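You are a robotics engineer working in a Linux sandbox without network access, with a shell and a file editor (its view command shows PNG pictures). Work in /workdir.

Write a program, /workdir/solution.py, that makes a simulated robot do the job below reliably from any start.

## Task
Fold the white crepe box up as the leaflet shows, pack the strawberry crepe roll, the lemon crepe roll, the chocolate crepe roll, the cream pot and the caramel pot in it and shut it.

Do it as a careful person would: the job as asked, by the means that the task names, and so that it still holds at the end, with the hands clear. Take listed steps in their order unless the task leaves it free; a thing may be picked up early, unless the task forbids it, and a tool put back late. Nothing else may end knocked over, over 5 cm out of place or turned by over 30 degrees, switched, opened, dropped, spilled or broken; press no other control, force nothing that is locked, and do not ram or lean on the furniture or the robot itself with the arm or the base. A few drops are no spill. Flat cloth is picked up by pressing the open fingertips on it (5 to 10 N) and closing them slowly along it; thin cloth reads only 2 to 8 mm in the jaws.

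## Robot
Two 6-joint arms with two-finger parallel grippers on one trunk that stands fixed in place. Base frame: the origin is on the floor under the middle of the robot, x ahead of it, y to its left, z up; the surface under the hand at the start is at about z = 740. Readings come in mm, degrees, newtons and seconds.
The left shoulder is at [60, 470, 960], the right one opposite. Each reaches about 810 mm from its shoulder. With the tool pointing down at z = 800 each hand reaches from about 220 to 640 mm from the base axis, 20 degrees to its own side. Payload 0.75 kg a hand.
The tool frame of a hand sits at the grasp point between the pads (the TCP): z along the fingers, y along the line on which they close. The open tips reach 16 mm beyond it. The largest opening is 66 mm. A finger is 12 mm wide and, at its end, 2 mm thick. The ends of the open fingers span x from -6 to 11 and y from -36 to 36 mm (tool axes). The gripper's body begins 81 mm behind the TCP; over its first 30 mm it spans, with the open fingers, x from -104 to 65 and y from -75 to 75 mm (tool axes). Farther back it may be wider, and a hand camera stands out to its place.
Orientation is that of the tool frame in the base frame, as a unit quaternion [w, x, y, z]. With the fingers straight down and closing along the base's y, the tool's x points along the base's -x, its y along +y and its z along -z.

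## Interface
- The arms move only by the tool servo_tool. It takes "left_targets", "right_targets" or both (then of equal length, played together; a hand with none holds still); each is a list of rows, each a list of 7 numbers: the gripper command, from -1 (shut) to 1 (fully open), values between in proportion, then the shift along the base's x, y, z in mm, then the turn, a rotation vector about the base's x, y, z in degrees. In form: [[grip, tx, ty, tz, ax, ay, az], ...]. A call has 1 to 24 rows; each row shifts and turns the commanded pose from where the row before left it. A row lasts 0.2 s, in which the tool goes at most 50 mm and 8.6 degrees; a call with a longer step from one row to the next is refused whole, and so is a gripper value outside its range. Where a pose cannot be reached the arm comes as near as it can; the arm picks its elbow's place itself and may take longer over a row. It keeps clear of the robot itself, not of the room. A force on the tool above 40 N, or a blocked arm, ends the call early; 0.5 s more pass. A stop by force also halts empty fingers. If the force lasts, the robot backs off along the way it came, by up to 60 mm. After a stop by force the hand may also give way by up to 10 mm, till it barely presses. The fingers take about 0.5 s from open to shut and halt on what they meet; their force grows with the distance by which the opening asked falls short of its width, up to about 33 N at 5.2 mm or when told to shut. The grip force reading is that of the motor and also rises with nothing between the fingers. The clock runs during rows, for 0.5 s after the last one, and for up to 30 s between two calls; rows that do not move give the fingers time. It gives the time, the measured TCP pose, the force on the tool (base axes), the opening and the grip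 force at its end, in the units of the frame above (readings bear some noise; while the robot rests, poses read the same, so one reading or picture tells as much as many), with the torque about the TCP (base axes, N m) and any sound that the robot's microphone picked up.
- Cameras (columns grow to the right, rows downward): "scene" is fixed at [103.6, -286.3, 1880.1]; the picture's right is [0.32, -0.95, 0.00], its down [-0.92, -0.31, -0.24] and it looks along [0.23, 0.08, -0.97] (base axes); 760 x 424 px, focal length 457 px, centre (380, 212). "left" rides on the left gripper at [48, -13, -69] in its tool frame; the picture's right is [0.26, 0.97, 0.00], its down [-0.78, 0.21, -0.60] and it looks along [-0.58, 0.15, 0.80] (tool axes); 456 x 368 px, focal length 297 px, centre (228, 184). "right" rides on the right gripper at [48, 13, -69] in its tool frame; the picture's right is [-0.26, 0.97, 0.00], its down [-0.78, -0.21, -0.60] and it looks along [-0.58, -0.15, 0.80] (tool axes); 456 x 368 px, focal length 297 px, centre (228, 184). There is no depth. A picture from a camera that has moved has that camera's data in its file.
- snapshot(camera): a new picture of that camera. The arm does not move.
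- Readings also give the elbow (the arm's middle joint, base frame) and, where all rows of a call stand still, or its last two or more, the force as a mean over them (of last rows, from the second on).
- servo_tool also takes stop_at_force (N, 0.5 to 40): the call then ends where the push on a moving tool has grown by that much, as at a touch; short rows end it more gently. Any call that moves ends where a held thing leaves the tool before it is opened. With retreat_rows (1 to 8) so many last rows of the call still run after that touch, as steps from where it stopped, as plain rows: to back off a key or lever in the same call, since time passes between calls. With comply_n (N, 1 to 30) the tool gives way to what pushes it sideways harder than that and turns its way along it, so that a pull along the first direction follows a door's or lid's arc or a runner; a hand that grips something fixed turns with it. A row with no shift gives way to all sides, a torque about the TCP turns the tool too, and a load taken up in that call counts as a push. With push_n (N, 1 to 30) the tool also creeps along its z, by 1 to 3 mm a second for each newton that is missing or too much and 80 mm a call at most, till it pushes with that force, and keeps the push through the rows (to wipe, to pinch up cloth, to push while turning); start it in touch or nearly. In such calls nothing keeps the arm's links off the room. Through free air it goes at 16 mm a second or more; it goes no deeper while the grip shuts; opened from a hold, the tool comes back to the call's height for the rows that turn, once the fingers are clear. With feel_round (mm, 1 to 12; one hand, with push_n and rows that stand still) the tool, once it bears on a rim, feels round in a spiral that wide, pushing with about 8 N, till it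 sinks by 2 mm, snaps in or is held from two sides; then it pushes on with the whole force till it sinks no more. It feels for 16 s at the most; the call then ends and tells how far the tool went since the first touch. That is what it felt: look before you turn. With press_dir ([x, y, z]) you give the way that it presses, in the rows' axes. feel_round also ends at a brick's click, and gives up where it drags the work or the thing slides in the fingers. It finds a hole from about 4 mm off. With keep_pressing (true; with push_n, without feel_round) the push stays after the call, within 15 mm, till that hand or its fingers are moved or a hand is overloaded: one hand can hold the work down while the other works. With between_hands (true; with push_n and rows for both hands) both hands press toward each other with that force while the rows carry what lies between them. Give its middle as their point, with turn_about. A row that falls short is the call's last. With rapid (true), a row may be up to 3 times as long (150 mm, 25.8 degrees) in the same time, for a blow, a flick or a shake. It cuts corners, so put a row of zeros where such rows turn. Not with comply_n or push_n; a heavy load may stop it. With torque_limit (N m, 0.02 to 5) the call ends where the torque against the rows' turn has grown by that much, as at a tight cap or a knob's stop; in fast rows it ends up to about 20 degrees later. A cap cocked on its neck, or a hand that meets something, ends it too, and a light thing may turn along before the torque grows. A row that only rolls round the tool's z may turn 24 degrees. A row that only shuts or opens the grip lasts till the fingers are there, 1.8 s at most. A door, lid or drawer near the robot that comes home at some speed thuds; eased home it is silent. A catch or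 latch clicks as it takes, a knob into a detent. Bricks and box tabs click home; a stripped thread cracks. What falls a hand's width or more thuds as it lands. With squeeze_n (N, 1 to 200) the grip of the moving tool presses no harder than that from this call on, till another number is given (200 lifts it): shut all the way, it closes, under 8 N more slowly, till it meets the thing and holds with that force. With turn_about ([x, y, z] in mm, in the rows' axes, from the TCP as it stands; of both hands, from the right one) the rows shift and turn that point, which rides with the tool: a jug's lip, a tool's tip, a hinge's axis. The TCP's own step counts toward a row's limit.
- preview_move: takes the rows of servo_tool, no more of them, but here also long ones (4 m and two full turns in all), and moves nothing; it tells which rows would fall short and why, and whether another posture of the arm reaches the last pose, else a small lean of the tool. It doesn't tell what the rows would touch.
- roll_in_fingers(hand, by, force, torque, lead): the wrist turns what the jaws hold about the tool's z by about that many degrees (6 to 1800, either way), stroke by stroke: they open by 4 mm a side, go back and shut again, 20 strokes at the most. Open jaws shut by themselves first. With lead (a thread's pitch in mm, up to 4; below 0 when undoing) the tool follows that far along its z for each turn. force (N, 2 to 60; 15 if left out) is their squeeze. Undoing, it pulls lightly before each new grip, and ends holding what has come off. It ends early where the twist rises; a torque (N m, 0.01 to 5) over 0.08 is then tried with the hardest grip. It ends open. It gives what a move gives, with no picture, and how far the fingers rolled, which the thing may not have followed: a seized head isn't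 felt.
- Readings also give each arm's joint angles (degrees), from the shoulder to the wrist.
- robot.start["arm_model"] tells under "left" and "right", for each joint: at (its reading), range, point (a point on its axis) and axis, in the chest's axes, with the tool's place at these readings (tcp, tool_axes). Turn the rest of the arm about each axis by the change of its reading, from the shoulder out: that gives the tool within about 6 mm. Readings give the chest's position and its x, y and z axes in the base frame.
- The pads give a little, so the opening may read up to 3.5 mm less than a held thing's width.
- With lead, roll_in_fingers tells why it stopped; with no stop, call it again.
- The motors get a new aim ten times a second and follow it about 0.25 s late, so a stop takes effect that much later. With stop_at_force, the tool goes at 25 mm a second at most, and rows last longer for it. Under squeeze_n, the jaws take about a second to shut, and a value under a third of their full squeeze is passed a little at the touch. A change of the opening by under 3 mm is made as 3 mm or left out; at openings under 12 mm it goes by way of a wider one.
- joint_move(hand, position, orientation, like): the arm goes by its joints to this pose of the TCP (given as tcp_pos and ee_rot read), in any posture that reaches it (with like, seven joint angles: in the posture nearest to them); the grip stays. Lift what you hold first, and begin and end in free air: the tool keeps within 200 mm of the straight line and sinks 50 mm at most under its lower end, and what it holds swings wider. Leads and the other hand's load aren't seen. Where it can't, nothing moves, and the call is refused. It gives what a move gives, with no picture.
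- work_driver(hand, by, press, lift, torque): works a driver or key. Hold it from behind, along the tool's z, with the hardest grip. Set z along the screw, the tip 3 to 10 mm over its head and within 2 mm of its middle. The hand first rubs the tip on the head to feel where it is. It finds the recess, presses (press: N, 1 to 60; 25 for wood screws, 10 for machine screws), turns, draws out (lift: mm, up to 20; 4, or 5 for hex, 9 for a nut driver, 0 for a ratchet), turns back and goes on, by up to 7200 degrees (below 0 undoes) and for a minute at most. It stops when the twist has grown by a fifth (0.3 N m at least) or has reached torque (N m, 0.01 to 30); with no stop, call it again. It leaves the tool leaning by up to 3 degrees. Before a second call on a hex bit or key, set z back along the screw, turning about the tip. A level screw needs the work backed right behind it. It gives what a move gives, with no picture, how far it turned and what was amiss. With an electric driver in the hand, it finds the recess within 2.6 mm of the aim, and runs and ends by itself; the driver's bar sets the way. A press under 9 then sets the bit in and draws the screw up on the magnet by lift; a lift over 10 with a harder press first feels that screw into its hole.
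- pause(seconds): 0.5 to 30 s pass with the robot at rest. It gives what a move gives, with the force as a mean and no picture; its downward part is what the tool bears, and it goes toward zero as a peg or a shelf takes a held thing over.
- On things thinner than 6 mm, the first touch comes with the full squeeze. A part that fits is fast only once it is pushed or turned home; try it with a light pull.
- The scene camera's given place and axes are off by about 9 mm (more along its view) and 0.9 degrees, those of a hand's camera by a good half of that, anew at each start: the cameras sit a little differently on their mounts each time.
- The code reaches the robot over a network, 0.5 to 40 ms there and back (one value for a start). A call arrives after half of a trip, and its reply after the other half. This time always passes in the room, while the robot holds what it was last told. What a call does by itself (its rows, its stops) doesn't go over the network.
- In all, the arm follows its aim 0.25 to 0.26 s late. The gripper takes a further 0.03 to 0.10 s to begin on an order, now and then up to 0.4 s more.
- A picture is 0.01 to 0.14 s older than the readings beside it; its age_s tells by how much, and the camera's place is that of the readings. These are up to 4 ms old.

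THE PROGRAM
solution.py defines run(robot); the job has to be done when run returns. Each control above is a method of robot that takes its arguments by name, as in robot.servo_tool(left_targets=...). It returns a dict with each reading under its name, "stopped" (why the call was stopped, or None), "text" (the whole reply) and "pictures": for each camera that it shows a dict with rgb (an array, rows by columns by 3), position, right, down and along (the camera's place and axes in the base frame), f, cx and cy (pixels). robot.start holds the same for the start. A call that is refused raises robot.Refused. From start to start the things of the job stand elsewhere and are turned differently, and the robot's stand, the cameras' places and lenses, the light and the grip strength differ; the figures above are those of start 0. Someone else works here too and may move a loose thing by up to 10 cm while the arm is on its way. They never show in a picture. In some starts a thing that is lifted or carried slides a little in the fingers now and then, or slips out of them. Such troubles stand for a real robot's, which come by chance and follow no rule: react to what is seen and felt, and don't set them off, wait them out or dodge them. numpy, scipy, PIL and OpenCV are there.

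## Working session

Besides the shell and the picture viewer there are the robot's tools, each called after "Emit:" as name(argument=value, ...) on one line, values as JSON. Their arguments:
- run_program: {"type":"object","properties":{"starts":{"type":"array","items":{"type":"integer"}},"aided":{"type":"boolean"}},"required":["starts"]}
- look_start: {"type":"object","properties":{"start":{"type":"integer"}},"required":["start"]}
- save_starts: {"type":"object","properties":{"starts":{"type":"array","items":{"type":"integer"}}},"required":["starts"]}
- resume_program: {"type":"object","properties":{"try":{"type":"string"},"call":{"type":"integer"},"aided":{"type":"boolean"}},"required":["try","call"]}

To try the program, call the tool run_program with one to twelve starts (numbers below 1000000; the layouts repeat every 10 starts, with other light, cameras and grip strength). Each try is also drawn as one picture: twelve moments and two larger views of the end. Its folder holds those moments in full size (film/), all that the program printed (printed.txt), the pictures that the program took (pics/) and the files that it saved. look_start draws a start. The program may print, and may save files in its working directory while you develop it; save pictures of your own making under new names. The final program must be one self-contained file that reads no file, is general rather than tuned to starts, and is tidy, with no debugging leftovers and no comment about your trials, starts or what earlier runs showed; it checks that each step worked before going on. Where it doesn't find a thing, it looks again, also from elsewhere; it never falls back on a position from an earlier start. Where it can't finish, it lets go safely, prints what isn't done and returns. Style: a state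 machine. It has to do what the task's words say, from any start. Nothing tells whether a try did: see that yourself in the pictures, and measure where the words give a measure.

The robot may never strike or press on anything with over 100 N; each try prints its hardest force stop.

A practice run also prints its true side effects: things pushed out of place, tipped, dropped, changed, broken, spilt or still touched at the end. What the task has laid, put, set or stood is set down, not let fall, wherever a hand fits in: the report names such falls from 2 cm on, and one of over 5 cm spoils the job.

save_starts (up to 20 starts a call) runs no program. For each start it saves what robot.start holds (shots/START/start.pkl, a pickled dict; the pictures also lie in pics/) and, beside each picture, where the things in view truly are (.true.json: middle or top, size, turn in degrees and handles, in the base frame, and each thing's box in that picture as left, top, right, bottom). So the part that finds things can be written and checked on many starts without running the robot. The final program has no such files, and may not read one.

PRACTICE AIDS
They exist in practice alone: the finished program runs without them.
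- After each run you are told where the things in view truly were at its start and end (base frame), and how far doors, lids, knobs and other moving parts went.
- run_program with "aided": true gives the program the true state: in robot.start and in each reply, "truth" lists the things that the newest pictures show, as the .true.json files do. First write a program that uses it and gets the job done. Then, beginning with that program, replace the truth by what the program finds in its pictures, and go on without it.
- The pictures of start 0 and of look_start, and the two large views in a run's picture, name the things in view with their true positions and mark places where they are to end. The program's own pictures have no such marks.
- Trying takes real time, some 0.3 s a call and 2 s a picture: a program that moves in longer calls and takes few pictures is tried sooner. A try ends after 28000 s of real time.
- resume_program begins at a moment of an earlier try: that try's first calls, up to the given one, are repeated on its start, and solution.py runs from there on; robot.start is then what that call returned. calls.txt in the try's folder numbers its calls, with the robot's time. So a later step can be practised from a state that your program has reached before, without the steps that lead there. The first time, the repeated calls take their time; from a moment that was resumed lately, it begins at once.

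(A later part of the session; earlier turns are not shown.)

```bash
cd /workdir && cat src/j_job.py && cat src/b_arm.py
```

```text
# --------------------------------------------------------------------------------------- job

STATES = {'survey': 'find the flat box',
          'make_room': 'clear the table round it',
          'far_side': 'raise the far side wall',
          'near_side': 'raise the near side wall',
          'inner_wall': 'crease the inner wall',
          'ears': 'turn the four ears in',
          'front_wall': 'raise the front wall and latch the inner wall over the ears',
          'lid_edges': "fold the lid's wings and flap",
          'packing': 'pack the three rolls and the two pots',
          'lid_up': 'raise the lid',
          'lid_over': 'shut the lid and tuck its flap in'}


class Job(Closer):
    """The state machine.  Each state does one piece of work, checks it and names the next state."""

    clicks = 0          # the clicks that were heard before the front wall went up
    interrupted = None  # the state to go back to after a recovery

    def survey(self):
        self.choose_rests()
        self.park()
        scene = self.find_blank()
        if cos(self.box.pose[5]) < 0:
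            self.robot.mirror()
            self.choose_rests()
            scene = self.find_blank()
        self.box.pose[5] = wrap(self.box.pose[5])
        self.calibrate(scene)
        return 'make_room'

    def make_room(self):
        self.clear_way(list(WORK_POSES))
        return 'far_side'

    def raise_wall(self, name, pose, along, bend, seconds, enough):
        """Take a wall one stage further up.  Gives whether it stands."""
        if self.box[name] < enough:
            self.shift_box(pose, 22 if self.box[name] > 5 else 14)
            if self.box[name] < 27:
                self.pinch(self.left, name, along)
            else:
                self.crease(self.left, name, along, bend, seconds)
        return self.box[name] >= enough

    def far_side(self):
        return 'near_side' if self.raise_wall(('side', FAR), 'far', -72, 141, 20, 72) else 'far_side'

    def near_side(self):
        return 'inner_wall' if self.raise_wall(('side', NEAR), 'near', 72, 142, 20, 72) else 'near_side'

    def inner_wall(self):
        return 'ears' if self.raise_wall('inner', 'near', -18, 140, 2, 55) else 'inner_wall'

    def ears(self):
        for side in (NEAR, FAR):
            if min(self.box[name, side] for name in ('front ear', 'back ear')) < 65:
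                self.shift_box('front')
                self.fold_ears(side)
                return 'ears'
        return 'front_wall'

    def front_wall(self):
        if self.box['front'] < 80:
            self.clicks = self.robot.clicks
        if self.robot.clicks == self.clicks:
            self.shift_box('front')
            pin = self.hold_base()
            if self.box['front'] < 80:
                self.roll_front(pin)
            self.fork(pin)
            self.seat_tabs(self.clicks)
        tabs = self.robot.clicks - self.clicks
        if tabs:
            self.box = self.box.folded(LATCHED).folded(dict.fromkeys(product(('side', 'front ear'), (NEAR, FAR)), 89))
            self.unsure = [] if tabs > 1 else [[LATCHED] + FRONT_STATES[1:]]
        self.inspect()
        if not tabs or self.box['front'] < 80:
            raise Trouble('the front wall has not latched')
        return 'lid_edges'

    def lid_edges(self):
        for name, along, bend, enough in ((('wing', NEAR), -30, 170, 87), (('wing', FAR), 20, 170, 87), ('flap', 0, 125, 55)):
            if self.box[name] < enough:
                self.shift_box('lid', 22 if self.box['wing', NEAR] > 5 else 14)
                self.park(self.left)
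                if self.box[name] < 30:
                    self.pinch(self.right, name, along)
                else:
                    self.hem(self.right, name, along, bend)
                return 'lid_edges'
        return 'packing'

    def packing(self):
        self.take_stock()
        for item in self.items:
            if not self.in_box(item):
                self.pack(item)
                return 'packing'
        return 'lid_up'

    def lid_up(self):
        if self.lid_bend() > 11:
            return 'lid_over'
        self.shift_box('lid', 22)
        self.hold_rim()
        self.lift_lid()
        self.park(self.right)
        self.look()
        return 'lid_up'

    def lid_over(self):
        if self.lid_bend() < 138:
            if self.at_rest(self.left):
                self.hold_rim()
            self.push_lid()
        if self.lid_bend() < 172:
            self.tuck_flap()
            self.park()
            self.robot.wait(5)
            self.box = self.box.folded(SHUT)
            self.inspect()
        if self.lid_bend() < 172:
            raise Trouble('the lid has not stayed shut')
        return 'done'

    def recover(self):
        self.let_go()
        if self.interrupted != 'survey':
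            self.inspect()
        return self.interrupted

    def give_up(self, state):
        with suppress(Trouble):
            self.let_go()
            self.park()
        first = list(STATES).index(self.interrupted if state == 'recover' else state)
        print('Not done:', '; '.join(list(STATES.values())[first:]) + '.')

    def run(self, state='survey'):
        visits, troubles = Counter(), Counter()
        while state != 'done':
            if visits[state] >= 40 or troubles[state] >= 7:
                return self.give_up(state)
            visits[state] += 1
            self.setbacks = troubles[state]
            try:
                state = self.step(state)
            except (Trouble, self.robot.link.Refused) as trouble:
                print(f'Setback in {state}: {trouble}')
                troubles[state] += 1
                if state != 'recover':
                    state, self.interrupted = 'recover', state
        print('The box is folded, packed and shut.')

    def step(self, state):  # dev
        return getattr(self, state)()  # dev
# -------------------------------------------------------------------------------------- arms

OPEN = 66.0
TIP = vec(2.5, 0, 16)                       # the middle of the shut fingertips, in tool axes
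DOWN = np.diag([-1.0, 1.0, -1.0])
MOST = 35.0                                 # the largest force reading that is planned for
JOINT_LOW = vec(-175, -102, 4, -172, 12, -172)
JOINT_HIGH = vec(175, 68, 176, 172, 124, 172)
PLAY = vec(.15, .68, .42, .2, .22, .2)      # how far friction keeps each joint behind its aim
SAG = vec(0, .16, .17, 1.0, .1, .3)         # how far each joint gives to gravity, per N m
GIVE = vec(.8, .21, .21, .8, .35, 2.0)      # how far it gives to a load on the tool, per N m

BODY = [Solid.block((-24, 24), (-75, 75), (-125, -81)),
        Solid.block((38, 68), (-35, 35), (-95, -58)),
        Solid.block((-104, -24), (-45, 45), (-145, -92)),
        Solid.block((-35, 35), (-35, 35), (-200, -125))]
FINGER = Solid([(TIP[0] + x * half, y, z) for x in (-1, 1)
                for z, half, thick in ((16, 6, 2), (-39, 23, 20), (-62, 30, 20), (-81, 30, 20))
                for y in (0, thick)])
LINK = Solid.block((-32, 32), (-32, 32), (-30, 335))
STAND = [(solid, ZERO, np.eye(3)) for solid in [Solid.block((-280, 178), (-600, 600), (790, 830))] + [
    Solid([(60 + radius * cos(angle), y + radius * sin(angle), z) for angle in range(0, 360, 60)
           for radius, z in ((85, 830), (55, 990))]) for y in (470, -470)]]

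Way = namedtuple('Way', 'p R grip push', defaults=(None, None))
Way.__doc__ = """A pose of the TCP, with the opening and the force to exert there."""


def way(place, axes, point=TIP, grip=None, push=None):
    """The Way that puts a point of the tool at a place."""
    return Way(place - axes @ point, axes, grip, push)


def shifted(target, shift):
    return target._replace(p=target.p + shift)


def rows_between(a, b, speed, spin):
    """How many rows it takes from one Way to another."""
    effort = 0 if a.push is None or b.push is None else norm(b.push - a.push) / 12
    return max(1, int(np.ceil(max(norm(b.p - a.p) / speed + effort, norm(turn_vector(b.R @ a.R.T)) / spin) - 1e-3)))


def line(a, b, count):
    """So many poses, evenly spaced, that lead from one Way to another."""
    swing = turn_vector(b.R @ a.R.T)
    return [Way(a.p + (b.p - a.p) * t, turn(swing * t) @ a.R) for t in np.arange(1, count + 1) / count]


def finger_tip(side, opening=OPEN):
    """The inner edge of the tip of the finger on the tool's +y or -y side."""
    return TIP + vec(0, side * opening / 2, 0)


class Arm:
    """One arm: its kinematics, its errors and what it was last told."""

    def __init__(self, name):
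        self.name = name
        self.side = 1 if name == 'left' else -1
        self.shoulder = vec(60, 470 * self.side, 960)
        self.offset = np.zeros(6)       # true less read joint angles
        self.mount = np.zeros(6)        # shift and turn of the camera on its mount
        self.sense = np.zeros(6)        # which way each joint last moved
        self.read = self.aim = self.order = self.rest = None
        self.force = ZERO
        self.opening = self.grip = OPEN
        self.push = ZERO

    def chain(self, q):
        """The TCP's place and axes, and a point on and the direction of each joint's axis."""
        roll = -self.side * EZ
        links = ((ZERO, roll), (ZERO, EY), (vec(59.5, 0, 300), EY),
                 (300 * EZ, roll), (ZERO, EY), (ZERO, roll))
        p, R, points, axes = self.shoulder, np.eye(3), [], []
        for (shift, axis), angle in zip(links, q):
            p = p + R @ shift
            points.append(p)
            axes.append(R @ axis)
            R = R @ turn(axis * angle)
        return p + 199.8 * R[:, 2], R, np.array(points), np.array(axes)

    def joints(self, p, R):
        """The joint angles for a pose of the TCP, or None if it is too far away."""
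        wrist = p - 199.8 * R[:, 2] - self.shoulder
        upper, skew = np.hypot(59.5, 300), atan2(59.5, 300)
        c = (wrist @ wrist - upper ** 2 - 300 ** 2) / (600 * upper)
        if abs(c) > 1:
            return None
        bend = np.degrees(np.arccos(c))
        waist = atan2(wrist[1], wrist[0])
        lift = atan2(norm(wrist[:2]), wrist[2]) - atan2(300 * sin(bend), upper + 300 * c) - skew
        M = (turn(waist * EZ) @ turn((lift + bend + skew) * EY)).T @ R
        s = -self.side
        return vec(s * waist, lift, bend + skew, s * atan2(M[1, 2], M[0, 2]),
                   atan2(norm(M[:2, 2]), M[2, 2]), s * atan2(M[2, 1], -M[2, 0]))

    def reach(self, target):
        """The joint angles for a Way, or None if the arm can't take it with room to spare."""
        q = self.joints(target.p, target.R)
        if q is None or q[2] < 28 or np.any(q < JOINT_LOW) or np.any(q > JOINT_HIGH):
            return None
        return q

    def follows(self, path):
        """Whether the arm can pass through these Ways without its wrist swinging round between them."""
        joints = [self.reach(target) for a, b in zip(path, path[1:]) for target in line(a, b, rows_between(a, b, 15, 10))]
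        return all(q is not None for q in joints) and np.abs(np.diff(joints, axis=0)).max() < 35

    def pose(self):
        """Where the TCP truly is."""
        return Way(*self.chain(self.read + self.offset)[:2])

    def aimed(self):
        """Where the TCP is meant to be."""
        return Way(*self.chain(self.aim)[:2])

    def place(self, point=TIP):
        p, R = self.pose()[:2]
        return p + R @ point

    def lag(self, q, push):
        """How far the joints stay behind their orders at these angles."""
        p, R, points, axes = self.chain(q)
        elbow, wrist = points[2], points[3]
        moment = GIVE * np.sum(np.cross(axes, p - points) * push, 1) / 1000
        for last, mass, middle in ((2, .8, (self.shoulder + elbow) / 2), (3, .7, (elbow + wrist) / 2),
                                   (6, .8, wrist + R @ vec(-10, 0, 100))):
            moment[:last] += (SAG * np.cross(axes, middle - points)[:, 2])[:last] * mass * 9.81e-3
        return moment + PLAY * self.sense

    def bearable(self, q, push):
        """As much of a push as keeps the force reading, with the joints' friction in it, off its limit."""
        p, _, points, axes = self.chain(q)
        levers = np.hstack([np.cross(axes, p - points) / 1000, axes])
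        friction = np.linalg.solve(levers, PLAY * self.sense / GIVE)[:3]
        return next((push * share for share in np.arange(1, .3, -.03) if norm(push * share + friction) < MOST), push * .3)

    def row(self, q, grip, push):
        """The servo row that brings the joints to these true angles."""
        self.sense = np.clip(self.sense + (q - self.aim) / .08, -1, 1)
        self.aim, self.grip, self.push = q, grip, push
        p, R = self.chain(q - self.offset + self.lag(q, self.bearable(q, push)))[:2]
        (p0, R0), self.order = self.order, (p, R)
        return [np.clip(2 * grip / OPEN - 1, -1, 1), *(p - p0), *turn_vector(R @ R0.T)]

    def learn(self):
        """Work out, from where the arm has come to rest in free air, what the robot takes its order to be."""
        error = self.aim - self.read - self.offset
        stuck = np.abs(self.sense) < .9
        share = stuck * (np.clip(self.sense + error / PLAY, -1, 1) - self.sense) * PLAY
        self.order = self.chain(self.aim - self.offset + self.lag(self.aim, ZERO) - error + share)[:2]
        return error

    def solids(self, q=None, opening=None):
        """The arm's bodies, each as (solid, origin, axes)."""
        p, R, points, _ = self.chain(self.read + self.offset if q is None else q)
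        half = (self.opening if opening is None else opening) / 2
        parts = [(body, p, R) for body in BODY]
        parts += [(FINGER, p + R[:, 1] * s * half, R * vec(1, s, 1)) for s in (1, -1)]
        for a, b in ((points[0], points[2]), (points[2], points[3])):
            parts.append((LINK, a, tool_axes(b - a, np.cross(b - a, EZ) + 1e-6 * EY)))
        return parts


class Robot:
    """The two arms, moved in true coordinates, and the cameras."""

    def __init__(self, link):
        self.link = link
        self.mirrored = False
        self.left, self.right = self.arms = Arm('left'), Arm('right')
        self.clicks = 0
        self.take(link.start)
        for arm in self.arms:
            self.restart(arm)
            arm.order = (arm.order[0] + vec(1, 0, 8), DOWN)

    def outer(self, name):
        """What the robot calls this hand or camera."""
        return {'left': 'right', 'right': 'left'}.get(name, name) if self.mirrored else name

    def flip(self):
        return vec(1, -1 if self.mirrored else 1, 1)

    def mirror(self):
        """Swap left and right in all that follows."""
        self.mirrored = not self.mirrored
        self.left, self.right = self.arms = self.right, self.left
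        m = vec(1, -1, 1)
        for arm, name in zip(self.arms, ('left', 'right')):
            arm.name, arm.side, arm.shoulder = name, -arm.side, arm.shoulder * m
            arm.order = (arm.order[0] * m, arm.order[1] * np.outer(m, m))

    def take(self, reply):
        m = self.flip()
        for arm in self.arms:
            name = self.outer(arm.name)
            w, x, y, z = reply[name + '_ee_rot']
            R = Rotation.from_quat([x, y, z, w]).as_matrix() * np.outer(m, m)
            q = arm.joints(np.array(reply[name + '_tcp_pos']) * m, R)
            arm.read = np.delete(reply[name + '_joint angles'], 2) if q is None else q
            arm.opening = reply[name + '_opening']
            arm.force = np.array(reply[name + '_force']) * m
        self.time = reply['t']
        self.clicks += sum(line.count('click') for line in reply['text'].splitlines() if line.startswith('heard'))

    @staticmethod
    def restart(arm):
        """After a stop the orders go on from where the arm stands."""
        arm.aim, arm.order, arm.push = arm.read + arm.offset, arm.chain(arm.read)[:2], ZERO

    @staticmethod
    def shortfall(text):
        """Why a move has fallen short, if it has by more than a little."""
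        misses = np.array(re.findall(r'short by ([\d.]+) mm and ([\d.]+) degrees', text), float)
        return 'a pose is out of reach' if 'other arm' in text or np.any(misses > 5) else None

    def play(self, steps, holding=False, **options):
        """Send each arm through its list of (joint angles, opening, push)."""
        m = self.flip()
        signs = np.r_[1, m, m * m[1]]
        table, owners = [], []
        for i in range(max(map(len, steps.values()))):
            rows = np.array([signs * arm.row(*path[min(i, len(path) - 1)]) for arm, path in steps.items()])
            parts = int(max(max(norm(row[1:4]) / 49, norm(row[4:]) / 8.5) for row in rows)) + 1
            rows[:, 1:] /= parts
            table, owners = table + [rows] * parts, owners + [i] * parts
        for first in range(0, len(table), 24):
            chunk = np.array(table[first:first + 24])
            rows = {self.outer(arm.name) + '_targets': chunk[:, i].tolist() for i, arm in enumerate(steps)}
            reply = self.link.servo_tool(**rows, **options)
            self.take(reply)
            why = reply['stopped'] or self.shortfall(reply['text'])
            if not why:
                continue
            for arm in steps:
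                self.restart(arm)
            if 'left the tool' not in why:
                raise (Overloaded if 'force' in why else Trouble)(why)
            if holding:
                raise Slipped('what the fingers held has left them')
            row = re.search(r'row (\d+)', why)
            done = owners[first + min(int(row[1]) if row else 24, len(chunk)) - 1]
            return self.play({arm: path[min(done, len(path) - 1):] for arm, path in steps.items()}, **options)

    def posture(self, arm, target):
        q = arm.reach(target)
        if q is None:
            raise Trouble(f'the {self.outer(arm.name)} arm does not reach {(target.p * self.flip()).round()}')
        return q

    def move(self, paths, speed=26.0, spin=5.5, hold=0, **options):
        """Move the arms in straight lines through their Ways, which they pass together."""
        paths = {arm: [path] if isinstance(path, Way) else path for arm, path in paths.items()}
        now = {arm: arm.aimed()._replace(grip=arm.grip, push=arm.push) for arm in paths}
        steps = {arm: [] for arm in paths}
        for i in range(max(map(len, paths.values()))):
            legs = {}
            for arm, path in paths.items():
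                a, b = now[arm], path[min(i, len(path) - 1)]
                now[arm] = Way(b.p, b.R, a.grip if b.grip is None else b.grip, ZERO if b.push is None else b.push)
                legs[arm] = (a, now[arm])
            count = max(rows_between(a, b, speed, spin) for a, b in legs.values())
            for arm, (a, b) in legs.items():
                grips, pushes = (np.linspace(first, last, count + 1)[1:] for first, last in zip(a[2:], b[2:]))
                steps[arm] += zip([self.posture(arm, target) for target in line(a, b, count)], grips, pushes)
        self.play({arm: path + path[-1:] * hold for arm, path in steps.items()}, **options)

    def swing(self, targets):
        """Move the arms through free air, each joint evenly."""
        steps = {}
        for arm, target in targets.items():
            end = self.posture(arm, target)
            probe = [arm.chain(q) for q in np.linspace(arm.aim, end, 11)]
            pace = max(max(norm(a[0] - b[0]) / 34, norm(turn_vector(a[1] @ b[1].T)) / 6.8)
                       for a, b in zip(probe, probe[1:]))
            grip = arm.grip if target.grip is None else target.grip
            steps[arm] = [(q, grip, ZERO) for q in np.linspace(arm.aim, end, int(10 * pace) + 2)[1:]]
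        self.play(steps)
        for arm in steps:
            arm.learn()

    def settle(self, *arms, within=0.7):
        """Correct what the arms, in free air, still are off their aims."""
        for _ in range(2):
            off = [arm for arm in arms if norm(arm.pose().p - arm.aimed().p) > within]
            if not off:
                break
            for arm in off:
                error = arm.learn()
                arm.sense = np.where(np.abs(error) > .04, np.sign(error), arm.sense)
            self.play({arm: [(arm.aim, arm.grip, ZERO)] for arm in off})

    def set_grip(self, arm, opening, rows=3, **options):
        self.play({arm: [(arm.aim, opening, arm.push)] * rows}, **options)

    def wait(self, seconds):
        self.take(self.link.pause(seconds=seconds))

    def picture(self, camera):
        """A new picture, as (pixels, focal length, centre, camera place, camera axes)."""
        name = self.outer(camera)
        shot = self.link.snapshot(camera=name)['pictures'][name]
        m = self.flip()
        rgb, centre = np.asarray(shot['rgb']), vec(shot['cx'], shot['cy'])
        axes = np.column_stack([shot['right'], shot['down'], shot['along']]) * m[:, None]
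        if self.mirrored:
            rgb, centre[0], axes[:, 0] = rgb[:, ::-1].copy(), rgb.shape[1] - centre[0], -axes[:, 0]
        return rgb, shot['f'], centre - .5, np.array(shot['position']) * m, axes
```

```bash
cd /workdir && cat dev/harness.py && cat tmp/half.py tmp/full.py && ls && ls runs 2>/dev/null | tail -30
```

```text
from core import *
import core,os,traceback,re
SHORT={'box':'base','front wall':'front','back wall':'back','lid':'lid','lid flap':'flap','inner wall':'inner'}
class Link:
    def __init__(s,robot): s.Refused=robot.Refused; s.r=robot; s.n=0; s.start=robot.start; s.truth={}; s.fresh=set(); s.when=-1; s.note(robot.start)
    def note(s,rep):
        if 'truth' in rep:
            new={t['name'].replace('white crepe box ','').replace('white crepe ',''):t for t in rep['truth']}; s.truth.update(new)
            s.fresh=set(new)|(s.fresh if rep.get('t')==s.when else set()); s.when=rep.get('t')
        s.last=rep
        extra=[l for l in rep.get('text','').split('\n') if l and not l.startswith(('t:','left_','right_','chest','left joints','right joints','truth','picture','Picture','stops so far'))]
        return extra
    def __getattr__(s,name):
        f=getattr(s.r,name)
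        def g(**kw):
            rep=f(**kw); s.n+=1; extra=s.note(rep)
            if extra and name!='snapshot': print('!!',s.n,[e[:160] for e in extra])
            return rep
        return g
def tname(name,mirrored=False):
    if isinstance(name,str): return {'front':'front wall','rim':'wall top','inner':'inner wall','back':'back wall','flap':'lid flap'}.get(name,name)
    return ('right ' if (name[1]==NEAR)!=mirrored else 'left ')+{'wing':'lid wing'}.get(name[0],name[0])
def sname(n): return n if isinstance(n,str) else ''.join(w[0] for w in n[0].split())+('N' if n[1]<0 else 'F')
def true(job,name):
    T=job.robot.link.truth; k=tname(name,job.robot.mirrored)
    return T.get(k,{}).get('now',np.nan)
def report(job,tag=''):
    L=job.robot.link; b=job.box; T=L.truth.get('box',{})
    s=' '.join(f'{sname(n)}={b[n]:.0f}/{true(job,n):.0f}' for n in NAMES[1:] if abs(b[n])>1 or abs(true(job,n))>1)
    print(f'[{L.n} t{job.robot.time:.0f}]',tag,'box',b.pose[[0,1,5]],T.get('centre'),T.get('yaw'),T.get('tilt') or '',s)
def felt(arm):
    q=arm.aim; d=q+arm.lag(q,arm.bearable(q,arm.push))-(arm.read+arm.offset)-arm.lag(q,ZERO)
    A=np.column_stack([arm.lag(q,e)-arm.lag(q,ZERO) for e in np.eye(3)]); w=1/(PLAY+.05)
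    return np.linalg.lstsq(A*w[:,None],d*w,rcond=None)[0]
def show(job,arm,tag='',point=TIP,*names):
    a=arm.aimed(); print(f'[{job.robot.link.n}]',tag,arm.name[0],'at',arm.place(point),'err',arm.place(point)-a.p-a.R@point,'F',arm.force,'ex',felt(arm),'op',arm.opening,*[f'{sname(n)}={true(job,n)}' for n in names])
def save(job,name):
    L=job.robot.link; job.robot.link=None; pickle.dump((L.n,L.truth,job),open(f'st_{name}.pkl','wb')); job.robot.link=L; print('SAVED',name,'call',L.n)
def restore(robot,run,name):
    n,truth,job=pickle.load(open(f'/workdir/runs/{run}/st_{name}.pkl','rb')); L=Link(robot); L.n=n; L.truth={**truth,**L.truth}; job.robot.link=L
    if isinstance(job.unsure,dict): job.unsure=[]
    for it in job.items: it.__dict__.setdefault('berth',None)
    job.__class__=core.Job; job.robot.__dict__.setdefault("clicks",0)
    return job
def adopt(robot,run,name,call):
    job=restore(robot,run,name); r=job.robot; r.link.n=call; r.take(robot.start)
    for a in r.arms: r.restart(a); a.sense[:]=0; a.grip=a.opening
    T=r.link.truth; b=job.box
    for n in NAMES[1:]:
        if np.isfinite(true(job,n)): b[n]=true(job,n)
    c=T['box']['centre']; b.pose[:2]=c[0],c[1]*r.flip()[1]; b.pose[5]=wrap((T['box']['yaw']+180)*r.flip()[1]+(180 if r.mirrored else 0))
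    return job
def truebox(job):
    r=job.robot; T=r.link.truth; b=job.box.folded({})
    for n in NAMES[1:]:
        if np.isfinite(true(job,n)): b[n]=true(job,n)
    c=T['box']['centre']; b.pose[:2]=c[0],c[1]*r.flip()[1]; b.pose[5]=wrap((T['box']['yaw']+180)*r.flip()[1]+(180 if r.mirrored else 0))
    return b
def verbose(job):
    def note(arm,name,tag):
        _note(job,arm,name,tag); T=job.robot.link.truth['box']; print('       box',T.get('centre'),T.get('tilt'),T.get('yaw'))
    Cell.note=lambda self,*a: note(*a)
ASSIST=[False]; CAP=[1900]
_update=Cell.update
def update(self,views):
    k=dict(unsure=list(self.unsure)); prior=self.box.folded({}); L=self.robot.link; n=L.n; T=L.truth; err=None
    try: _update(self,views)
    except Trouble as e: err=e
    if 'box' in T: pickle.dump(dict(views=[slim(v) for v in views],prior=prior,args=k,truth=truebox(self),post=self.box.folded({}),fresh=L.fresh),open(f'look_{n:04d}.pkl','wb'))
    sheet([draw(v,self.box) for v in views],len(views),f'look_{n:04d}.jpg')
    report(self,'look '+' '.join('%s%.2f'%((v.arm.name if v.arm else 's')[0],v.agreement(self.box)) for v in views))
    if err: raise err
    if 'box' in T:
        t=truebox(self)
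        for nm in NAMES[1:]:
            if tname(nm,self.robot.mirrored) in L.fresh and abs(t[nm]-self.box[nm])>8:
                print('ASSIST',sname(nm),round(self.box[nm]),t[nm])
                if ASSIST[0]: self.box[nm]=t[nm]
    return views
Cell.update=update
def slim(v):
    import copy
    v=copy.copy(v); v.tints=None; v.arm=copy.deepcopy(v.arm); v.error=v.arm.mount if v.arm else v.error.copy(); return v
def fat(v):
    v.tints=tint_image(v.rgb); v.slack[:]=0; v.width=1.7 if v.arm else 1.0; v.update()
    if not hasattr(v,'clear'):
        grid=np.dstack(np.meshgrid(*(np.arange(3,size+3,6) for size in v.size))); ends=v.eye+1300*v.rays(grid.reshape(-1,2))
        c=hidden(v.blocks,v.eye,ends,9)
        if v.arm: c|=hidden(v.own,v.eye,ends,3.5)
        v.clear=~c.reshape(grid.shape[:2])
    return v
_step=core.Job.step
def step(self,state):
    L=self.robot.link; self.state=state; CUR[0]=self
    keep=(self.chart,self.bare,self.overhead,self.clutter); self.chart=self.bare=self.overhead=self.clutter=None
    self.robot.link=None; pickle.dump((L.n,L.truth,self),open(f'st_{L.n}.pkl','wb')); self.robot.link=L
    self.chart,self.bare,self.overhead,self.clutter=keep
    print(f'== {state} call {L.n} t {self.robot.time:.0f} cpu {time.process_time():.0f}')
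    if self.robot.time>CAP[0] and state not in ('lid_up','lid_over'): print('Not done: cap'); return 'done'
    try: return _step(self,state)
    except Trouble as e:
        print('TROUBLE',L.n,' < '.join(f.name for f in traceback.extract_tb(e.__traceback__)[:1:-1])); report(self); raise
core.Job.step=step
_find=Chart.find; _init=Chart.__init__; CUR=[None]
def init(s,view,*a): _init(s,view,*a); s.view=view; s.grey=a[0]
def find(s,item,least,*a):
    f=_find(s,item,least,*a); j=CUR[0]
    if j is None: return f
    L=j.robot.link; t=L.truth.get(item.name); v=s.view
    c=np.array(t['centre'])*j.robot.flip() if t else None
    if v.arm or f is None or c is None or norm((f[0]-c)[:2])>15:
        print(f'[{L.n}] find',item.name[:5],'by',v.arm.name if v.arm else 'scene','%.2f'%s.score,None if f is None or c is None else (f[0]-c)[:2],'' if item.name in L.fresh else 'stale',c)
    if v.arm or f is None: pickle.dump(dict(view=slim(v),grey=s.grey,item=item.name,truth=t,flip=j.robot.flip(),middle=s.points[s.points.shape[0]//2,s.points.shape[1]//2],half=s.points.shape[0]//2*s.step,pad=v.arm.place(PAD) if v.arm else None),open(f'find_{L.n:04d}.pkl','wb'))
    return f
Chart.find=find; Chart.__init__=init
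def resume(robot,run,call):
    j=restore(robot,run,call); j.run(j.state); final(j)
def final(j):
    L=j.robot.link; j.robot.picture('scene'); report(j,'END')
    print('ITEMS',[(k.split()[0],t['centre'],t.get('tilt')) for k,t in L.truth.items() if k.endswith(('roll','pot'))])
def startno(): return int(re.search(r'start(\d+)',os.getcwd()).group(1))
def experiment(f):
    def run(robot):
        out=sys.stdout; sys.stdout=open('log.txt','w',buffering=1)
        try: f(robot)
        except Exception:
            print(traceback.format_exc()[-900:]); print('ABORTED',file=out)
        sys.stdout=out
    return run
def _note(self,arm,name,tag): show(self,arm,tag,TIP,*(name if isinstance(name,list) else [name]))
Cell.note=_note
Job=core.Job
import sys; sys.path.insert(0,'/workdir/dev')
from harness import *
import harness
MORE=[('side',NEAR),('side',FAR),('front ear',NEAR),('front ear',FAR)]
def note(self,arm,name,tag):
    if name==FRONT:
        v=self.view(self.left); cv2.imwrite(f'note_{self.robot.link.n:04d}_{tag.split()[0]}.jpg',draw(v,self.box.folded({'front':90,'rim':85,'inner':94})))
        show(self,arm,tag,TIP,*FRONT,*MORE); T=self.robot.link.truth['box']; print('       box',T.get('centre'),T.get('tilt'),T.get('yaw'),'clicks',self.robot.clicks, 'R',self.right.place(),self.right.force)
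    else: harness._note(self,arm,name,tag)
Cell.note=note
_s=core.Job.step
def step(self,state):
    if state=='lid_edges' or self.robot.time>860: return 'done'
    return _s(self,state)
core.Job.step=step
@experiment
def run(robot):
    j=Job(Link(robot)); j.run(); final(j)
import sys; sys.path.insert(0,'/workdir/dev')
from harness import *
@experiment
def run(robot):
    j=Job(Link(robot)); j.run(); final(j)
dev
old
pics
runs
shots
solution.py
src
start0
tmp
119_start42
119_start43
119_start44
119_start45
119_start46
119_start47
119_start48
119_start49
120_start100
120_start101
120_start102
120_start103
120_start104
120_start105
120_start106
120_start107
120_start108
120_start109
120_start112
120_start116
122_start106
122_start108
122_start112
122_start116
122_start201
122_start206
122_start208
122_start209
122_start215
122_start216
```

```bash
cd /workdir && cat tmp/lg.py tmp/sum.sh tmp/sh.py; cat src/f_cell.py
```

```text
import sys,re
# lg.py run from to [regex]
run,a,b=sys.argv[1],int(sys.argv[2]),int(sys.argv[3]); pat=sys.argv[4] if len(sys.argv)>4 else '.'; keep=sys.argv[5].split(',') if len(sys.argv)>5 else None
n=0
for l in open(f'/workdir/runs/{run}/log.txt'):
    m=re.match(r'\[(\d+)|== \w+ call (\d+)',l)
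    if m: n=int(m[1] or m[2])
    if a<=n<=b and re.search(pat,l):
        l=re.sub(r'ex \[[^]]*\]','',l.rstrip()); l=re.sub(r', 74\d\.0\]',']',l); l=re.sub(r'\.0\b','',l)
        if keep is not None: l=re.sub(r' (\w+)=\S+',lambda m:m[0] if m[1] in keep else '',l)
        l=re.sub(r'(?<=\d\d)\.\d?(?=[ \]])','',l)
        print(re.sub(r'\[ ','[',re.sub(r' +',' ',l))[:200])
#!/bin/bash
# summary of the newest run (or run $1)
N=${1:-$(ls -d /workdir/runs/* | xargs -n1 basename | cut -d_ -f1 | sort -n | tail -1)}
for R in /workdir/runs/${N}_*; do echo "## $(basename $R)"; python3 - $R <<'P'
import sys,re,itertools
L=open(sys.argv[1]+'/log.txt').read().split('\n')
st=[l.split() for l in L if l.startswith('== ')]
print(' '.join(f'{k}x{len(g)}@{g[0][3]}' for k,g in ((k,list(g)) for k,g in itertools.groupby(st,key=lambda s:s[1]))))
for i,l in enumerate(L):
    if l.startswith('TROUBLE'): print('  ',l[8:70],'|',L[i+2][:110])
    if l.startswith(('Not done','Traceback')) or 'Error' in l: print('  ',l[:150])
    if '] END' in l: print('  ',l[:260])
A=[l[7:] for l in L if l.startswith('ASSIST')]
if A: print('   assist',len(A),'; '.join(A)[:200])
P
done
import sys,glob,os
from PIL import Image,ImageDraw
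run=sys.argv[1]; cols=int(sys.argv[2]); sc=float(sys.argv[3]); names=sys.argv[4:]
ims=[]
for n in names:
    f=glob.glob(f'/workdir/runs/{run}/pics/{int(n):03d}_*.png')[0]
    im=Image.open(f).convert('RGB'); im=im.resize((int(im.width*sc),int(im.height*sc))); ImageDraw.Draw(im).text((3,3),os.path.basename(f),fill=(255,255,0)); ims.append(im)
rows=[ims[i:i+cols] for i in range(0,len(ims),cols)]
o=Image.new('RGB',(max(sum(i.width for i in r) for r in rows),sum(max(i.height for i in r) for r in rows)))
y=0
for r in rows:
    x=0
    for i in r: o.paste(i,(x,y)); x+=i.width
    y+=max(i.height for i in r)
o.save('/workdir/tmp/sh.png')
# ---------------------------------------------------------------------------- the work place

CLEAR_X = 480.0     # up to here nothing tall stands on the table
STILL = 0.01        # the spread of something that is taken as known


def leaning(arm, away, outward, closing):
    """Tool axes with the hand leaning away from the robot and out to its own side."""
    lean = vec(np.tan(np.radians(away)), np.tan(np.radians(outward)) * arm.side, 1)
    return tool_axes(-lean, closing)


def drawn_in(target):
    """The same Way, but no farther out than where the table is clear of tall things."""
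    return target._replace(p=np.minimum(target.p, vec(CLEAR_X, np.inf, np.inf)))


def between(name, low, high):
    """Guesses at a crease's angle."""
    return [{name: angle} for angle in np.arange(low, high + .1, 2)]


def free_pose(box, shift):
    """The box's pose on the table, as an unknown for a fit."""
    return box.pose, box.pose.copy(), vec(shift, shift, STILL, STILL, STILL, shift / 3)


def off_blank(points, poses):
    """How far these points lie outside the flat blank at any of these poses."""
    distances = []
    for pose in poses:
        local = (points - pose[:3]) @ turn(pose[5] * EZ)
        distances.append(np.maximum(np.abs(local[..., 0]) - 155, np.abs(local[..., 1] + 93.5) - 313.5))
    return np.min(distances, 0)


class Cell:
    """The robot with what it knows of the box, and the moves that all steps share."""

    def __init__(self, link):
        self.robot = Robot(link)
        self.box = Box(400, 0)
        self.unsure = []        # lists of guesses at the creases' angles, for the next pictures to choose from
        self.scene_error = np.zeros(6)
        self.setbacks = 0       # how often the present state has gone wrong
        self.load = None        # the arm that carries an item, and its TCP's height at the table
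        self.greys = {}         # the table's colour in each camera

    @property
    def left(self):
        return self.robot.left

    @property
    def right(self):
        return self.robot.right

    def view(self, camera):
        return View(self.robot, getattr(camera, 'name', camera), self.scene_error)

    def choose_rests(self):
        """Find for each arm the pose in which it hides least of the table from the scene camera."""
        eye = self.view('scene').eye
        spots = np.array([(x, y, TABLE) for x in range(260, 720, 30) for y in range(-600, 601, 30)])
        weights = np.where((spots[:, 0] < 560) & (np.abs(spots[:, 1]) < 400), 3, 1)
        for arm in self.robot.arms:
            def cost(rest):
                return weights @ hidden(arm.solids(arm.reach(rest)), eye, spots, 9) + norm(rest.p - vec(400, 0, 850)) / 20

            turns = [turn(angle * arm.side * EZ) for angle in range(-90, 46, 15)]
            arm.rest = min((Way(arm.shoulder + R @ vec(radius, 0, height), R @ DOWN, OPEN)
                            for R in turns for radius, height in ((230, 60), (160, 20), (200, 150))), key=cost)

    @staticmethod
    def at_rest(arm):
        return norm(arm.aimed().p - arm.rest.p) < 15

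    def park(self, *arms):
        """Take the hands up and out of the scene camera's view."""
        away = {arm: arm.rest for arm in arms or self.robot.arms if not self.at_rest(arm)}
        if away:
            self.robot.swing(away)

    def find_blank(self):
        """Find the flat blank in the scene camera's view; after a setback the hands' cameras help.  Gives that view."""
        scene, self.box = self.view('scene'), Box(430, 0)
        views = [scene] + (self.look_round() if self.setbacks else [])
        self.box.pose = search(views, self.box, [*range(-48, 49, 3), *range(132, 229, 3)], 230, 9)[0]
        self.box.pose = search([scene], self.box, self.box.pose[5] + np.arange(-4, 5, 2), 60, 4)[0]
        fit([scene], self.box, [free_pose(self.box, 20)], (8, 5, 3))
        if scene.agreement(self.box) < .5:
            raise Trouble('the flat box is not to be seen')
        return scene

    def look_round(self):
        """Pictures of the table from both hands' cameras, in many postures."""
        views = []
        for x, y, z, away, outward, roll in (
                (370, 190, 980, 0, 0, 0), (400, 170, 880, 0, 0, 73), (330, 200, 850, 0, 45, 0), (450, 150, 850, -20, 25, 0),
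                (480, 250, 860, -40, 10, -90), (400, 250, 880, 0, 0, -90), (330, 250, 860, 40, 10, -90)):
            self.robot.swing({arm: Way(vec(x, y * arm.side, z), leaning(arm, away, outward, turn(EZ * roll * arm.side) @ EY))
                              for arm in self.robot.arms})
            self.robot.wait(.5)
            views += [self.view(arm) for arm in self.robot.arms]
        return views

    def calibrate(self, scene):
        """Learn the joints' and cameras' errors, and the table's colour, from pictures of the flat blank."""
        box, arms, taken, views = self.box, self.robot.arms, [scene], self.look_round()
        scene_error = (self.scene_error, 0, vec(9, 9, 12, .9, .9, .9))

        def adjust(spans):
            unknowns = [(box.pose, vec(0, 0, TABLE + CARD / 2, 0, 0, 0), vec(1e4, 1e4, STILL, STILL, STILL, 1e4)), scene_error]
            for arm in arms:
                unknowns += [(arm.offset, 0, vec(1.2, .6, .6, 2.5, 2, 2.5)), (arm.mount, 0, vec(6, 6, 6, .45, .45, .45))]
            fit(taken, box, unknowns + [(view.slack, 0, vec(.7, .7, .7, .15, .15, .15)) for view in taken[1:]], spans)

        def prepare(view, reach):
            view.slack[:] = 0
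            view.update()
            align(view, box, reach)
            fit([view], box, [(view.slack, 0, vec(10, 10, 10, 3, 3, 3))], (12, 8, 5, 3))
            support, weights = view.support(box)
            return (support - .7) @ weights

        before = [arm.offset.copy() for arm in arms]
        shift = common_place(views, box)
        box.pose[:3] += shift
        self.scene_error[:3] += shift
        scene.update()
        for reach, most in ((60, 2), (45, 4), (45, 8), (30, 8)):
            merits = {view: prepare(view, reach) for view in views if view not in taken}
            taken += [view for view in sorted(merits, key=merits.get, reverse=True)[:most] if merits[view] > 0]
            adjust((5, 4, 3))
            scene.mask()
            fit([scene], box, [scene_error], (16, 10, 6))
            taken[1:] = [view for view in taken[1:] if view.agreement(box) > .7]
        adjust((4, 3))
        for arm, offset in zip(arms, before):
            arm.aim = arm.aim + arm.offset - offset
        if scene.agreement(box) < .6 or min(sum(view.arm is arm for view in taken) for arm in arms) < 3:
            raise Trouble('the pictures of the flat box do not agree')
        spots = vec(430, 0, TABLE) + grid(480, 10) * vec(.27, 1, 0)
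        spots = spots[off_blank(spots, [box.pose]) > 15]
        for camera in (None, *arms):
            colours = np.vstack([view.colours(spots) for view in (scene, *views) if view.arm is camera])
            lightness = colours.mean(1, keepdims=True) + 1
            self.greys[camera] = np.median(colours / lightness, 0) * np.median(lightness)

    def look(self, *arms):
        """Bring the box up to date from the scene camera and these hands' cameras.  Gives the scene view."""
        views = [self.view(camera) for camera in ('scene', *arms)]
        self.update(views)
        return views[0]

    def inspect(self):
        """Bring the box up to date from a free scene view and from the left hand's camera, held before its front."""
        self.park()
        scene, arm = self.view('scene'), self.left
        place = self.box.pose[:3] + vec(30 * (self.setbacks % 3) - 110, 190, 200)
        self.robot.swing({arm: drawn_in(Way(np.maximum(place, 240 * EX - 100 * EY), leaning(arm, 0, 40, EY), OPEN))})
        near = self.view(arm)
        self.park()
        self.update([scene, near])

    def likely_poses(self, views, panels):
        """Where the box may be, going by these panels: first near where it was, then farther off."""
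        box = self.box.folded({})
        near = lambda: search(views, box, box.pose[5] + np.arange(-4, 5, 2), 16, 4, panels)
        first, *others = near()
        yield from (first, box.pose, *others[:2])
        for box.pose in search(views[:1], box, box.pose[5] + np.arange(-45, 46, 3), 140, 7, panels)[:3]:
            yield near()[0]

    def refine(self, views, pose, sure):
        """The box as it fits the views from this pose on, with its unsure creases as they bear out best."""
        box = self.box.folded({})
        box.pose[:], spreads = pose, np.where((np.abs(box.angles) > 1) & (len(views) > 1), 1, STILL)
        for view in views:
            view.slack[:] = 0
            view.update()
        slack = [(view.slack, 0, vec(.5, .5, .5, .12, .12, .12) * (1 if view.arm else vec(3, 3, 3, .2, .2, .8)))
                 for view in views if views[1:]]
        fit(views, box, [free_pose(box, 5)] + slack, (8, 5), sure)
        for guesses in self.unsure:
            box = box.folded(max(guesses, key=lambda angles: merit(views, box.folded(angles), carried(angles), 1.3)))
            spreads[[INDEX[name] for name in guesses[0]]] = 10 / len(guesses[0])
        fit(views, box, [free_pose(box, 5), (box.angles, box.angles.copy(), spreads)] + slack, (6, 4, 3))
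        return box

    def update(self, views):
        """Fit the box to the views, of which the first is the scene camera's."""
        sure, trials = ~carried(name for guesses in self.unsure for name in guesses[0]), []
        for pose in self.likely_poses(views, sure):
            box = self.refine(views, pose, sure)
            agreements = [view.agreement(box) for view in views]
            trials.append((merit(views, box) - norm(box.pose - self.box.pose) / 8, max(agreements), box))
            if agreements[0] > .8 and min(agreements) > .7:
                break
        _, agreement, box = max(trials, key=lambda trial: trial[0])
        if agreement < .6:
            raise Trouble('the box is not to be seen')
        self.box.pose[:], self.box.angles[:], self.unsure = box.pose, box.angles, []

    def rise(self, *arms, by=60, grip=None):
        self.robot.move({arm: Way(arm.aimed().p + EZ * by, arm.aimed().R, grip) for arm in arms})

    def drag(self, goal, packed):
        """Slide the box to a pose, with one hand's fingertips on the lid and the other's on the base or, if packed, the rim."""
        robot, start = self.robot, self.box.pose.copy()
        choices = {self.left: product((0, -50, 50), (103.5,), (57.5,), (-5, 12)) if packed else
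                   product((0, -45, 45), (25,) if self.box['front'] > 80 else (30, 65, -10), (CARD,), (-5, 12)),
                   self.right: product((0, 50, -50), (-260, -210, -310), (CARD,), (-5, 12))}

        def at(arm, spot, t, height, push=None):
            box, (x, y, z, away) = self.box.folded({}), spot
            box.pose = start + (goal - start) * t
            return way(box.at(x, y, z + height), leaning(arm, away, 20, EY), grip=0, push=push)

        def unease(arm, spot):
            ends = [at(arm, spot, t, height) for t in (0, 1) for height in (0, 90)]
            joints = [arm.reach(end) for end in ends]
            if any(q is None for q in joints):
                return np.inf
            least = np.min(joints[::2], 0)
            return max(0, 45 - least[2]) + max(0, 28 - least[4]) + max(0, 310 - ends[0].p[0]) / 2

        spots = {arm: min(choices[arm], key=lambda spot: unease(arm, spot)) for arm in robot.arms}
        robot.swing({arm: at(arm, spots[arm], 0, 90) for arm in spots})
        self.look(self.left)
        start = self.box.pose.copy()
        robot.move({arm: at(arm, spots[arm], 0, 12) for arm in spots})
        robot.settle(*spots, within=1.5)
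        robot.move({arm: at(arm, spots[arm], 0, -3, -8 * EZ) for arm in spots}, speed=5)
        paths, pushes = {}, {}
        for arm, spot in spots.items():
            height = arm.pose().p[2] - at(arm, spot, 0, 0).p[2] - 1
            pushes[arm] = 1.5 * unit(at(arm, spot, 1, 0).p - at(arm, spot, 0, 0).p + 1e-6) - 10 * EZ
            paths[arm] = [at(arm, spot, t, height, pushes[arm]) for t in np.linspace(.2, 1, 5)]
        robot.move(paths, speed=8)
        for _ in range(3):
            misses = {arm: (paths[arm][-1].p - arm.pose().p) * vec(1, 1, 0) for arm in spots}
            self.note(self.right, [], 'drag %s' % np.round(list(misses.values()))[:, :2].ravel())
            if max(map(norm, misses.values())) < 5:
                break
            robot.move({arm: Way(arm.aimed().p + .8 * misses[arm], arm.aimed().R, push=pushes[arm]) for arm in spots}, speed=4)
        miss = np.mean([paths[arm][-1].p - arm.pose().p for arm in spots], 0)
        robot.move({arm: Way(arm.pose().p + EZ * 4, arm.aimed().R) for arm in spots}, speed=4)
        self.rise(*spots, by=90, grip=OPEN)
        self.box.pose = goal - np.r_[miss[:2], 0, 0, 0, 0]
        self.look(*spots)

    def let_go(self):
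        """Set down what is carried, open the fingers from what is between them and draw the hands back."""
        robot, openings = self.robot, {arm: OPEN if arm.opening > 1.5 else 0 for arm in self.robot.arms}
        if self.load:
            (arm, height), self.load = self.load, None
            p, R = arm.pose()[:2]
            if arm.opening > 15:
                openings[arm] = min(OPEN, arm.opening + 12)
                with suppress(Trouble):
                    robot.move({arm: Way(vec(*p[:2], height + 2), R)}, speed=5, stop_at_force=12)
        for arm, opening in openings.items():
            p, R = arm.pose()[:2]
            try:
                robot.move({arm: Way(p - 2 * R[:, 2] + EZ, R, opening)}, hold=4, squeeze_n=200)
                if p[2] < TABLE + 200:
                    robot.move({arm: Way(p - 60 * R[:, 2], R)}, speed=12)
                    robot.move({arm: drawn_in(Way(p - 60 * R[:, 2] + vec(0, 60 * arm.side, 70), R))})
            except Trouble:
                robot.play({arm: [(arm.aim - vec(10, 12, 0, 0, 0, 0), arm.grip, ZERO)]})

    def note(self, arm, name, tag):  # dev
        pass  # dev
```

```bash
cd /workdir && grep -n "^== " runs/122_start116/log.txt | tail -4; for s in 116 106 208 215; do echo "### $s"; awk '/== front_wall/{f=1} f' runs/122_start$s/log.txt | grep -v "^       box" | sed -e 's/ex \[[^]]*\]//' | cut -c1-210 | grep -E "fork|shut|above|pressed|up |!!" ; done; ls runs/122_start116 | grep note
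```

```text
107:== ears call 321 t 474 cpu 43
118:== ears call 356 t 527 cpu 46
123:== ears call 373 t 555 cpu 47
124:== front_wall call 373 t 555 cpu 47
### 116
[398] up l at [413.9  92.4 805.8] err [-3.1 -1.  -0.8] F [-5.   9.3  0. ]  op 65.9 front=90.5 rim=1.1 inner=72.5 sN=80.5 sF=83.1 feN=90.3 feF=90.5
[401] fork 120 l at [413.1  96.2 786.1] err [-4.  -2.8  3.4] F [-9.8 10.  15.4]  op 39.4 front=90.5 rim=7.8 inner=104.4 sN=80.5 sF=83.2 feN=90.6 feF=90.9
[403] fork 150 l at [413.6  99.1 781. ] err [-3.5 -5.9 14.1] F [-12.6  10.4  22.8]  op 33.5 front=90.5 rim=8.9 inner=114.6 sN=80.5 sF=83.2 feN=90.4 feF=90.7
[405] fork 175 l at [413.6 103.9 777.5] err [-3.7 -8.1 18.4] F [-14.9  12.2  22.8]  op 25.7 front=90.0 rim=17.8 inner=120.0 sN=80.5 sF=84.6 feN=89.8 feF=89.8
[407] shut l at [413.8 104.5 776.9] err [-3.4 -9.1 18.6] F [ 2.9 -3.6 12.5]  op 24.6 front=90.0 rim=18.9 inner=121.6 sN=80.5 sF=85.3 feN=89.9 feF=89.9
[412] above 21.3 r at [307.8 133.5 809.6] err [-2.6 -0.2 -0.6] F [ 5.6 10.  -7.2]  op 0.0 front=90.4 rim=20.0 inner=127.3 sN=86.4 sF=86.4 feN=89.9 feF=89.9
[417] pressed 12.2 [ 3.7 -4.7  8.3] 769.0 r at [307.8 131.2 797.4] err [-0.3  2.4 14.5] F [ 2.3  3.  31.5]  op 0.0 front=90.4 rim=49.4 inner=122.8 sN=87.4 sF=87.4 feN=89.9 feF=89.9
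!! 419 ['heard: click, click']
[420] pressed 8.9 [ 3.3 -3.5 16.1] 757.6 r at [307.9 128.4 793.4] err [ 0.6  1.4 15.4] F [-1.9 -2.3 37.5]  op 0.0 front=89.8 rim=87.6 inner=92.9 sN=89.1 sF=89.1 feN=89.6 feF=89.6
The box is folded, packed and shut.
### 106
[344] up l at [411.1  92.  806.8] err [-3.1 -2.   0.1] F [-7.  10.4  3.6]  op 65.9 front=90.5 rim=1.1 inner=70.9 sN=83.4 sF=86.4 feN=90.2 feF=90.2
[347] fork 120 l at [410.8  98.6 779.7] err [-3.6 -1.  -3.1] F [-6.6  5.2  3.5]  op 38.1 front=89.1 rim=6.1 inner=116.8 sN=83.4 sF=86.2 feN=89.4 feF=89.5
[349] fork 150 l at [410.7 102.5 771.7] err [-3.7 -3.   4.8] F [-9.6  7.3 14.6]  op 27.3 front=90.4 rim=18.6 inner=123.0 sN=83.4 sF=86.2 feN=90.3 feF=90.0
[351] fork 175 l at [410.9 107.5 766.1] err [-3.5 -5.   7. ] F [-11.5   8.4  11. ]  op 17.3 front=90.4 rim=36.4 inner=125.1 sN=83.4 sF=86.8 feN=89.9 feF=89.9
[353] shut l at [410.8 109.3 764.8] err [-3.5 -4.8  6.5] F [ 0.7 -1.1  2.7]  op 14.9 front=90.4 rim=43.5 inner=123.3 sN=83.4 sF=87.2 feN=89.9 feF=89.9
[358] above 9.5 r at [307.1 132.8 808.6] err [-0.3 -0.5 -1.5] F [ 4.   8.5 -6. ]  op 0.0 front=90.5 rim=56.0 inner=121.3 sN=87.7 sF=87.7 feN=90.0 feF=90.0
!! 362 ['heard: click, click']
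[363] pressed 8.9 [ 2.8 -2.8 14.8] 752.6 r at [306.8 131.1 792.8] err [ 2.6  4.5 14.6] F [ 1.6  1.6 37. ]  op 0.0 front=90.0 rim=87.0 inner=93.6 sN=89.1 sF=89.1 feN=89.6 feF=89.6
The box is folded, packed and shut.
### 208
[395] up l at [412.7  96.6 806.4] err [-2.4 -0.9 -0.3] F [-8.3 12.5  5.4]  op 66.0 front=90.5 rim=1.1 inner=72.6 sN=81.3 sF=86.5 feN=82.9 feF=88.6
[398] fork 120 l at [413.3 102.1 781.4] err [-1.7 -0.9 -1.4] F [-7.4  6.3  6. ]  op 37.9 front=90.0 rim=7.7 inner=113.7 sN=82.5 sF=86.7 feN=82.9 feF=88.6
[400] fork 150 l at [413.5 105.  777.3] err [-1.3 -4.1 10.4] F [-11.6  10.   21. ]  op 30.4 front=90.0 rim=13.5 inner=119.7 sN=83.9 sF=86.8 feN=82.9 feF=88.6
[402] fork 175 l at [414.  111.1 771.4] err [-0.7 -4.9 12.3] F [-6.   6.3 20.9]  op 17.8 front=90.4 rim=32.6 inner=125.5 sN=86.4 sF=86.9 feN=82.9 feF=88.6
[404] shut l at [413.8 112.1 770.1] err [-0.8 -5.5 11.8] F [ 1.4 -0.9  7.6]  op 16.3 front=90.4 rim=38.1 inner=124.2 sN=87.0 sF=87.1 feN=82.9 feF=88.6
[409] above 10.7 r at [307.6 133.5 809.8] err [ 0.5 -0.1 -0.4] F [ 5.   8.1 -4.3]  op 0.0 front=90.5 rim=51.9 inner=122.4 sN=87.6 sF=87.6 feN=82.9 feF=88.6
!! 413 ['heard: click, click']
[414] pressed 9.0 [-1.4  0.2 12.5] 764.4 r at [307.2 133.7 795.5] err [ 2.9  5.9 15.1] F [ 3.3  4.7 34.9]  op 0.0 front=89.7 rim=86.8 inner=93.6 sN=89.0 sF=89.0 feN=82.9 feF=88.6
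The box is folded, packed and shut.
### 215
[439] up l at [416.2  96.3 806.5] err [-1.9 -0.6 -0.2] F [-7.5 11.1  3.3]  op 66.0 front=90.5 rim=1.0 inner=70.5 sN=82.9 sF=82.6 feN=90.4 feF=84.4
[442] fork 120 l at [414.9 103.9 780.2] err [-3.1  1.4 -2.5] F [-6.8  6.6  3.1]  op 37.7 front=89.2 rim=6.2 inner=115.8 sN=83.4 sF=83.4 feN=89.5 feF=84.4
[444] fork 150 l at [415.4 106.5 774.4] err [-2.5 -1.9  7.6] F [-6.9  5.  16.2]  op 28.7 front=89.2 rim=15.1 inner=121.4 sN=84.6 sF=84.6 feN=89.8 feF=84.4
[446] fork 175 l at [415.7 110.9 770.8] err [-2.3 -4.6 11.7] F [-11.7   8.3  15. ]  op 19.0 front=90.4 rim=30.0 inner=125.1 sN=86.3 sF=86.3 feN=89.9 feF=84.4
[448] shut l at [415.7 112.1 769.7] err [-2.2 -4.9 11.4] F [-11.8   8.1   4.7]  op 17.3 front=90.4 rim=35.3 inner=124.4 sN=86.9 sF=86.9 feN=89.9 feF=84.4
[453] above 12.6 r at [310.1 136.6 810.9] err [-0.7  1.2  0.8] F [-2.6 -1.3 -2.5]  op 0.0 front=90.5 rim=46.7 inner=123.2 sN=87.4 sF=87.4 feN=89.9 feF=84.4
!! 457 ['heard: click, click']
[458] pressed 8.8 [-3.1  1.2  9.3] 763.8 r at [310.5 135.6 797.4] err [ 1.7  4.3 12.7] F [ 1.3  0.7 34.2]  op 0.0 front=89.6 rim=85.5 inner=95.0 sN=89.0 sF=89.0 feN=89.6 feF=84.4
The box is folded, packed and shut.
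note_0387_under.jpg
note_0389_lifted.jpg
note_0396_in.jpg
note_0398_up.jpg
note_0401_fork.jpg
note_0403_fork.jpg
note_0405_fork.jpg
note_0407_shut.jpg
note_0412_above.jpg
note_0417_pressed.jpg
note_0420_pressed.jpg
```

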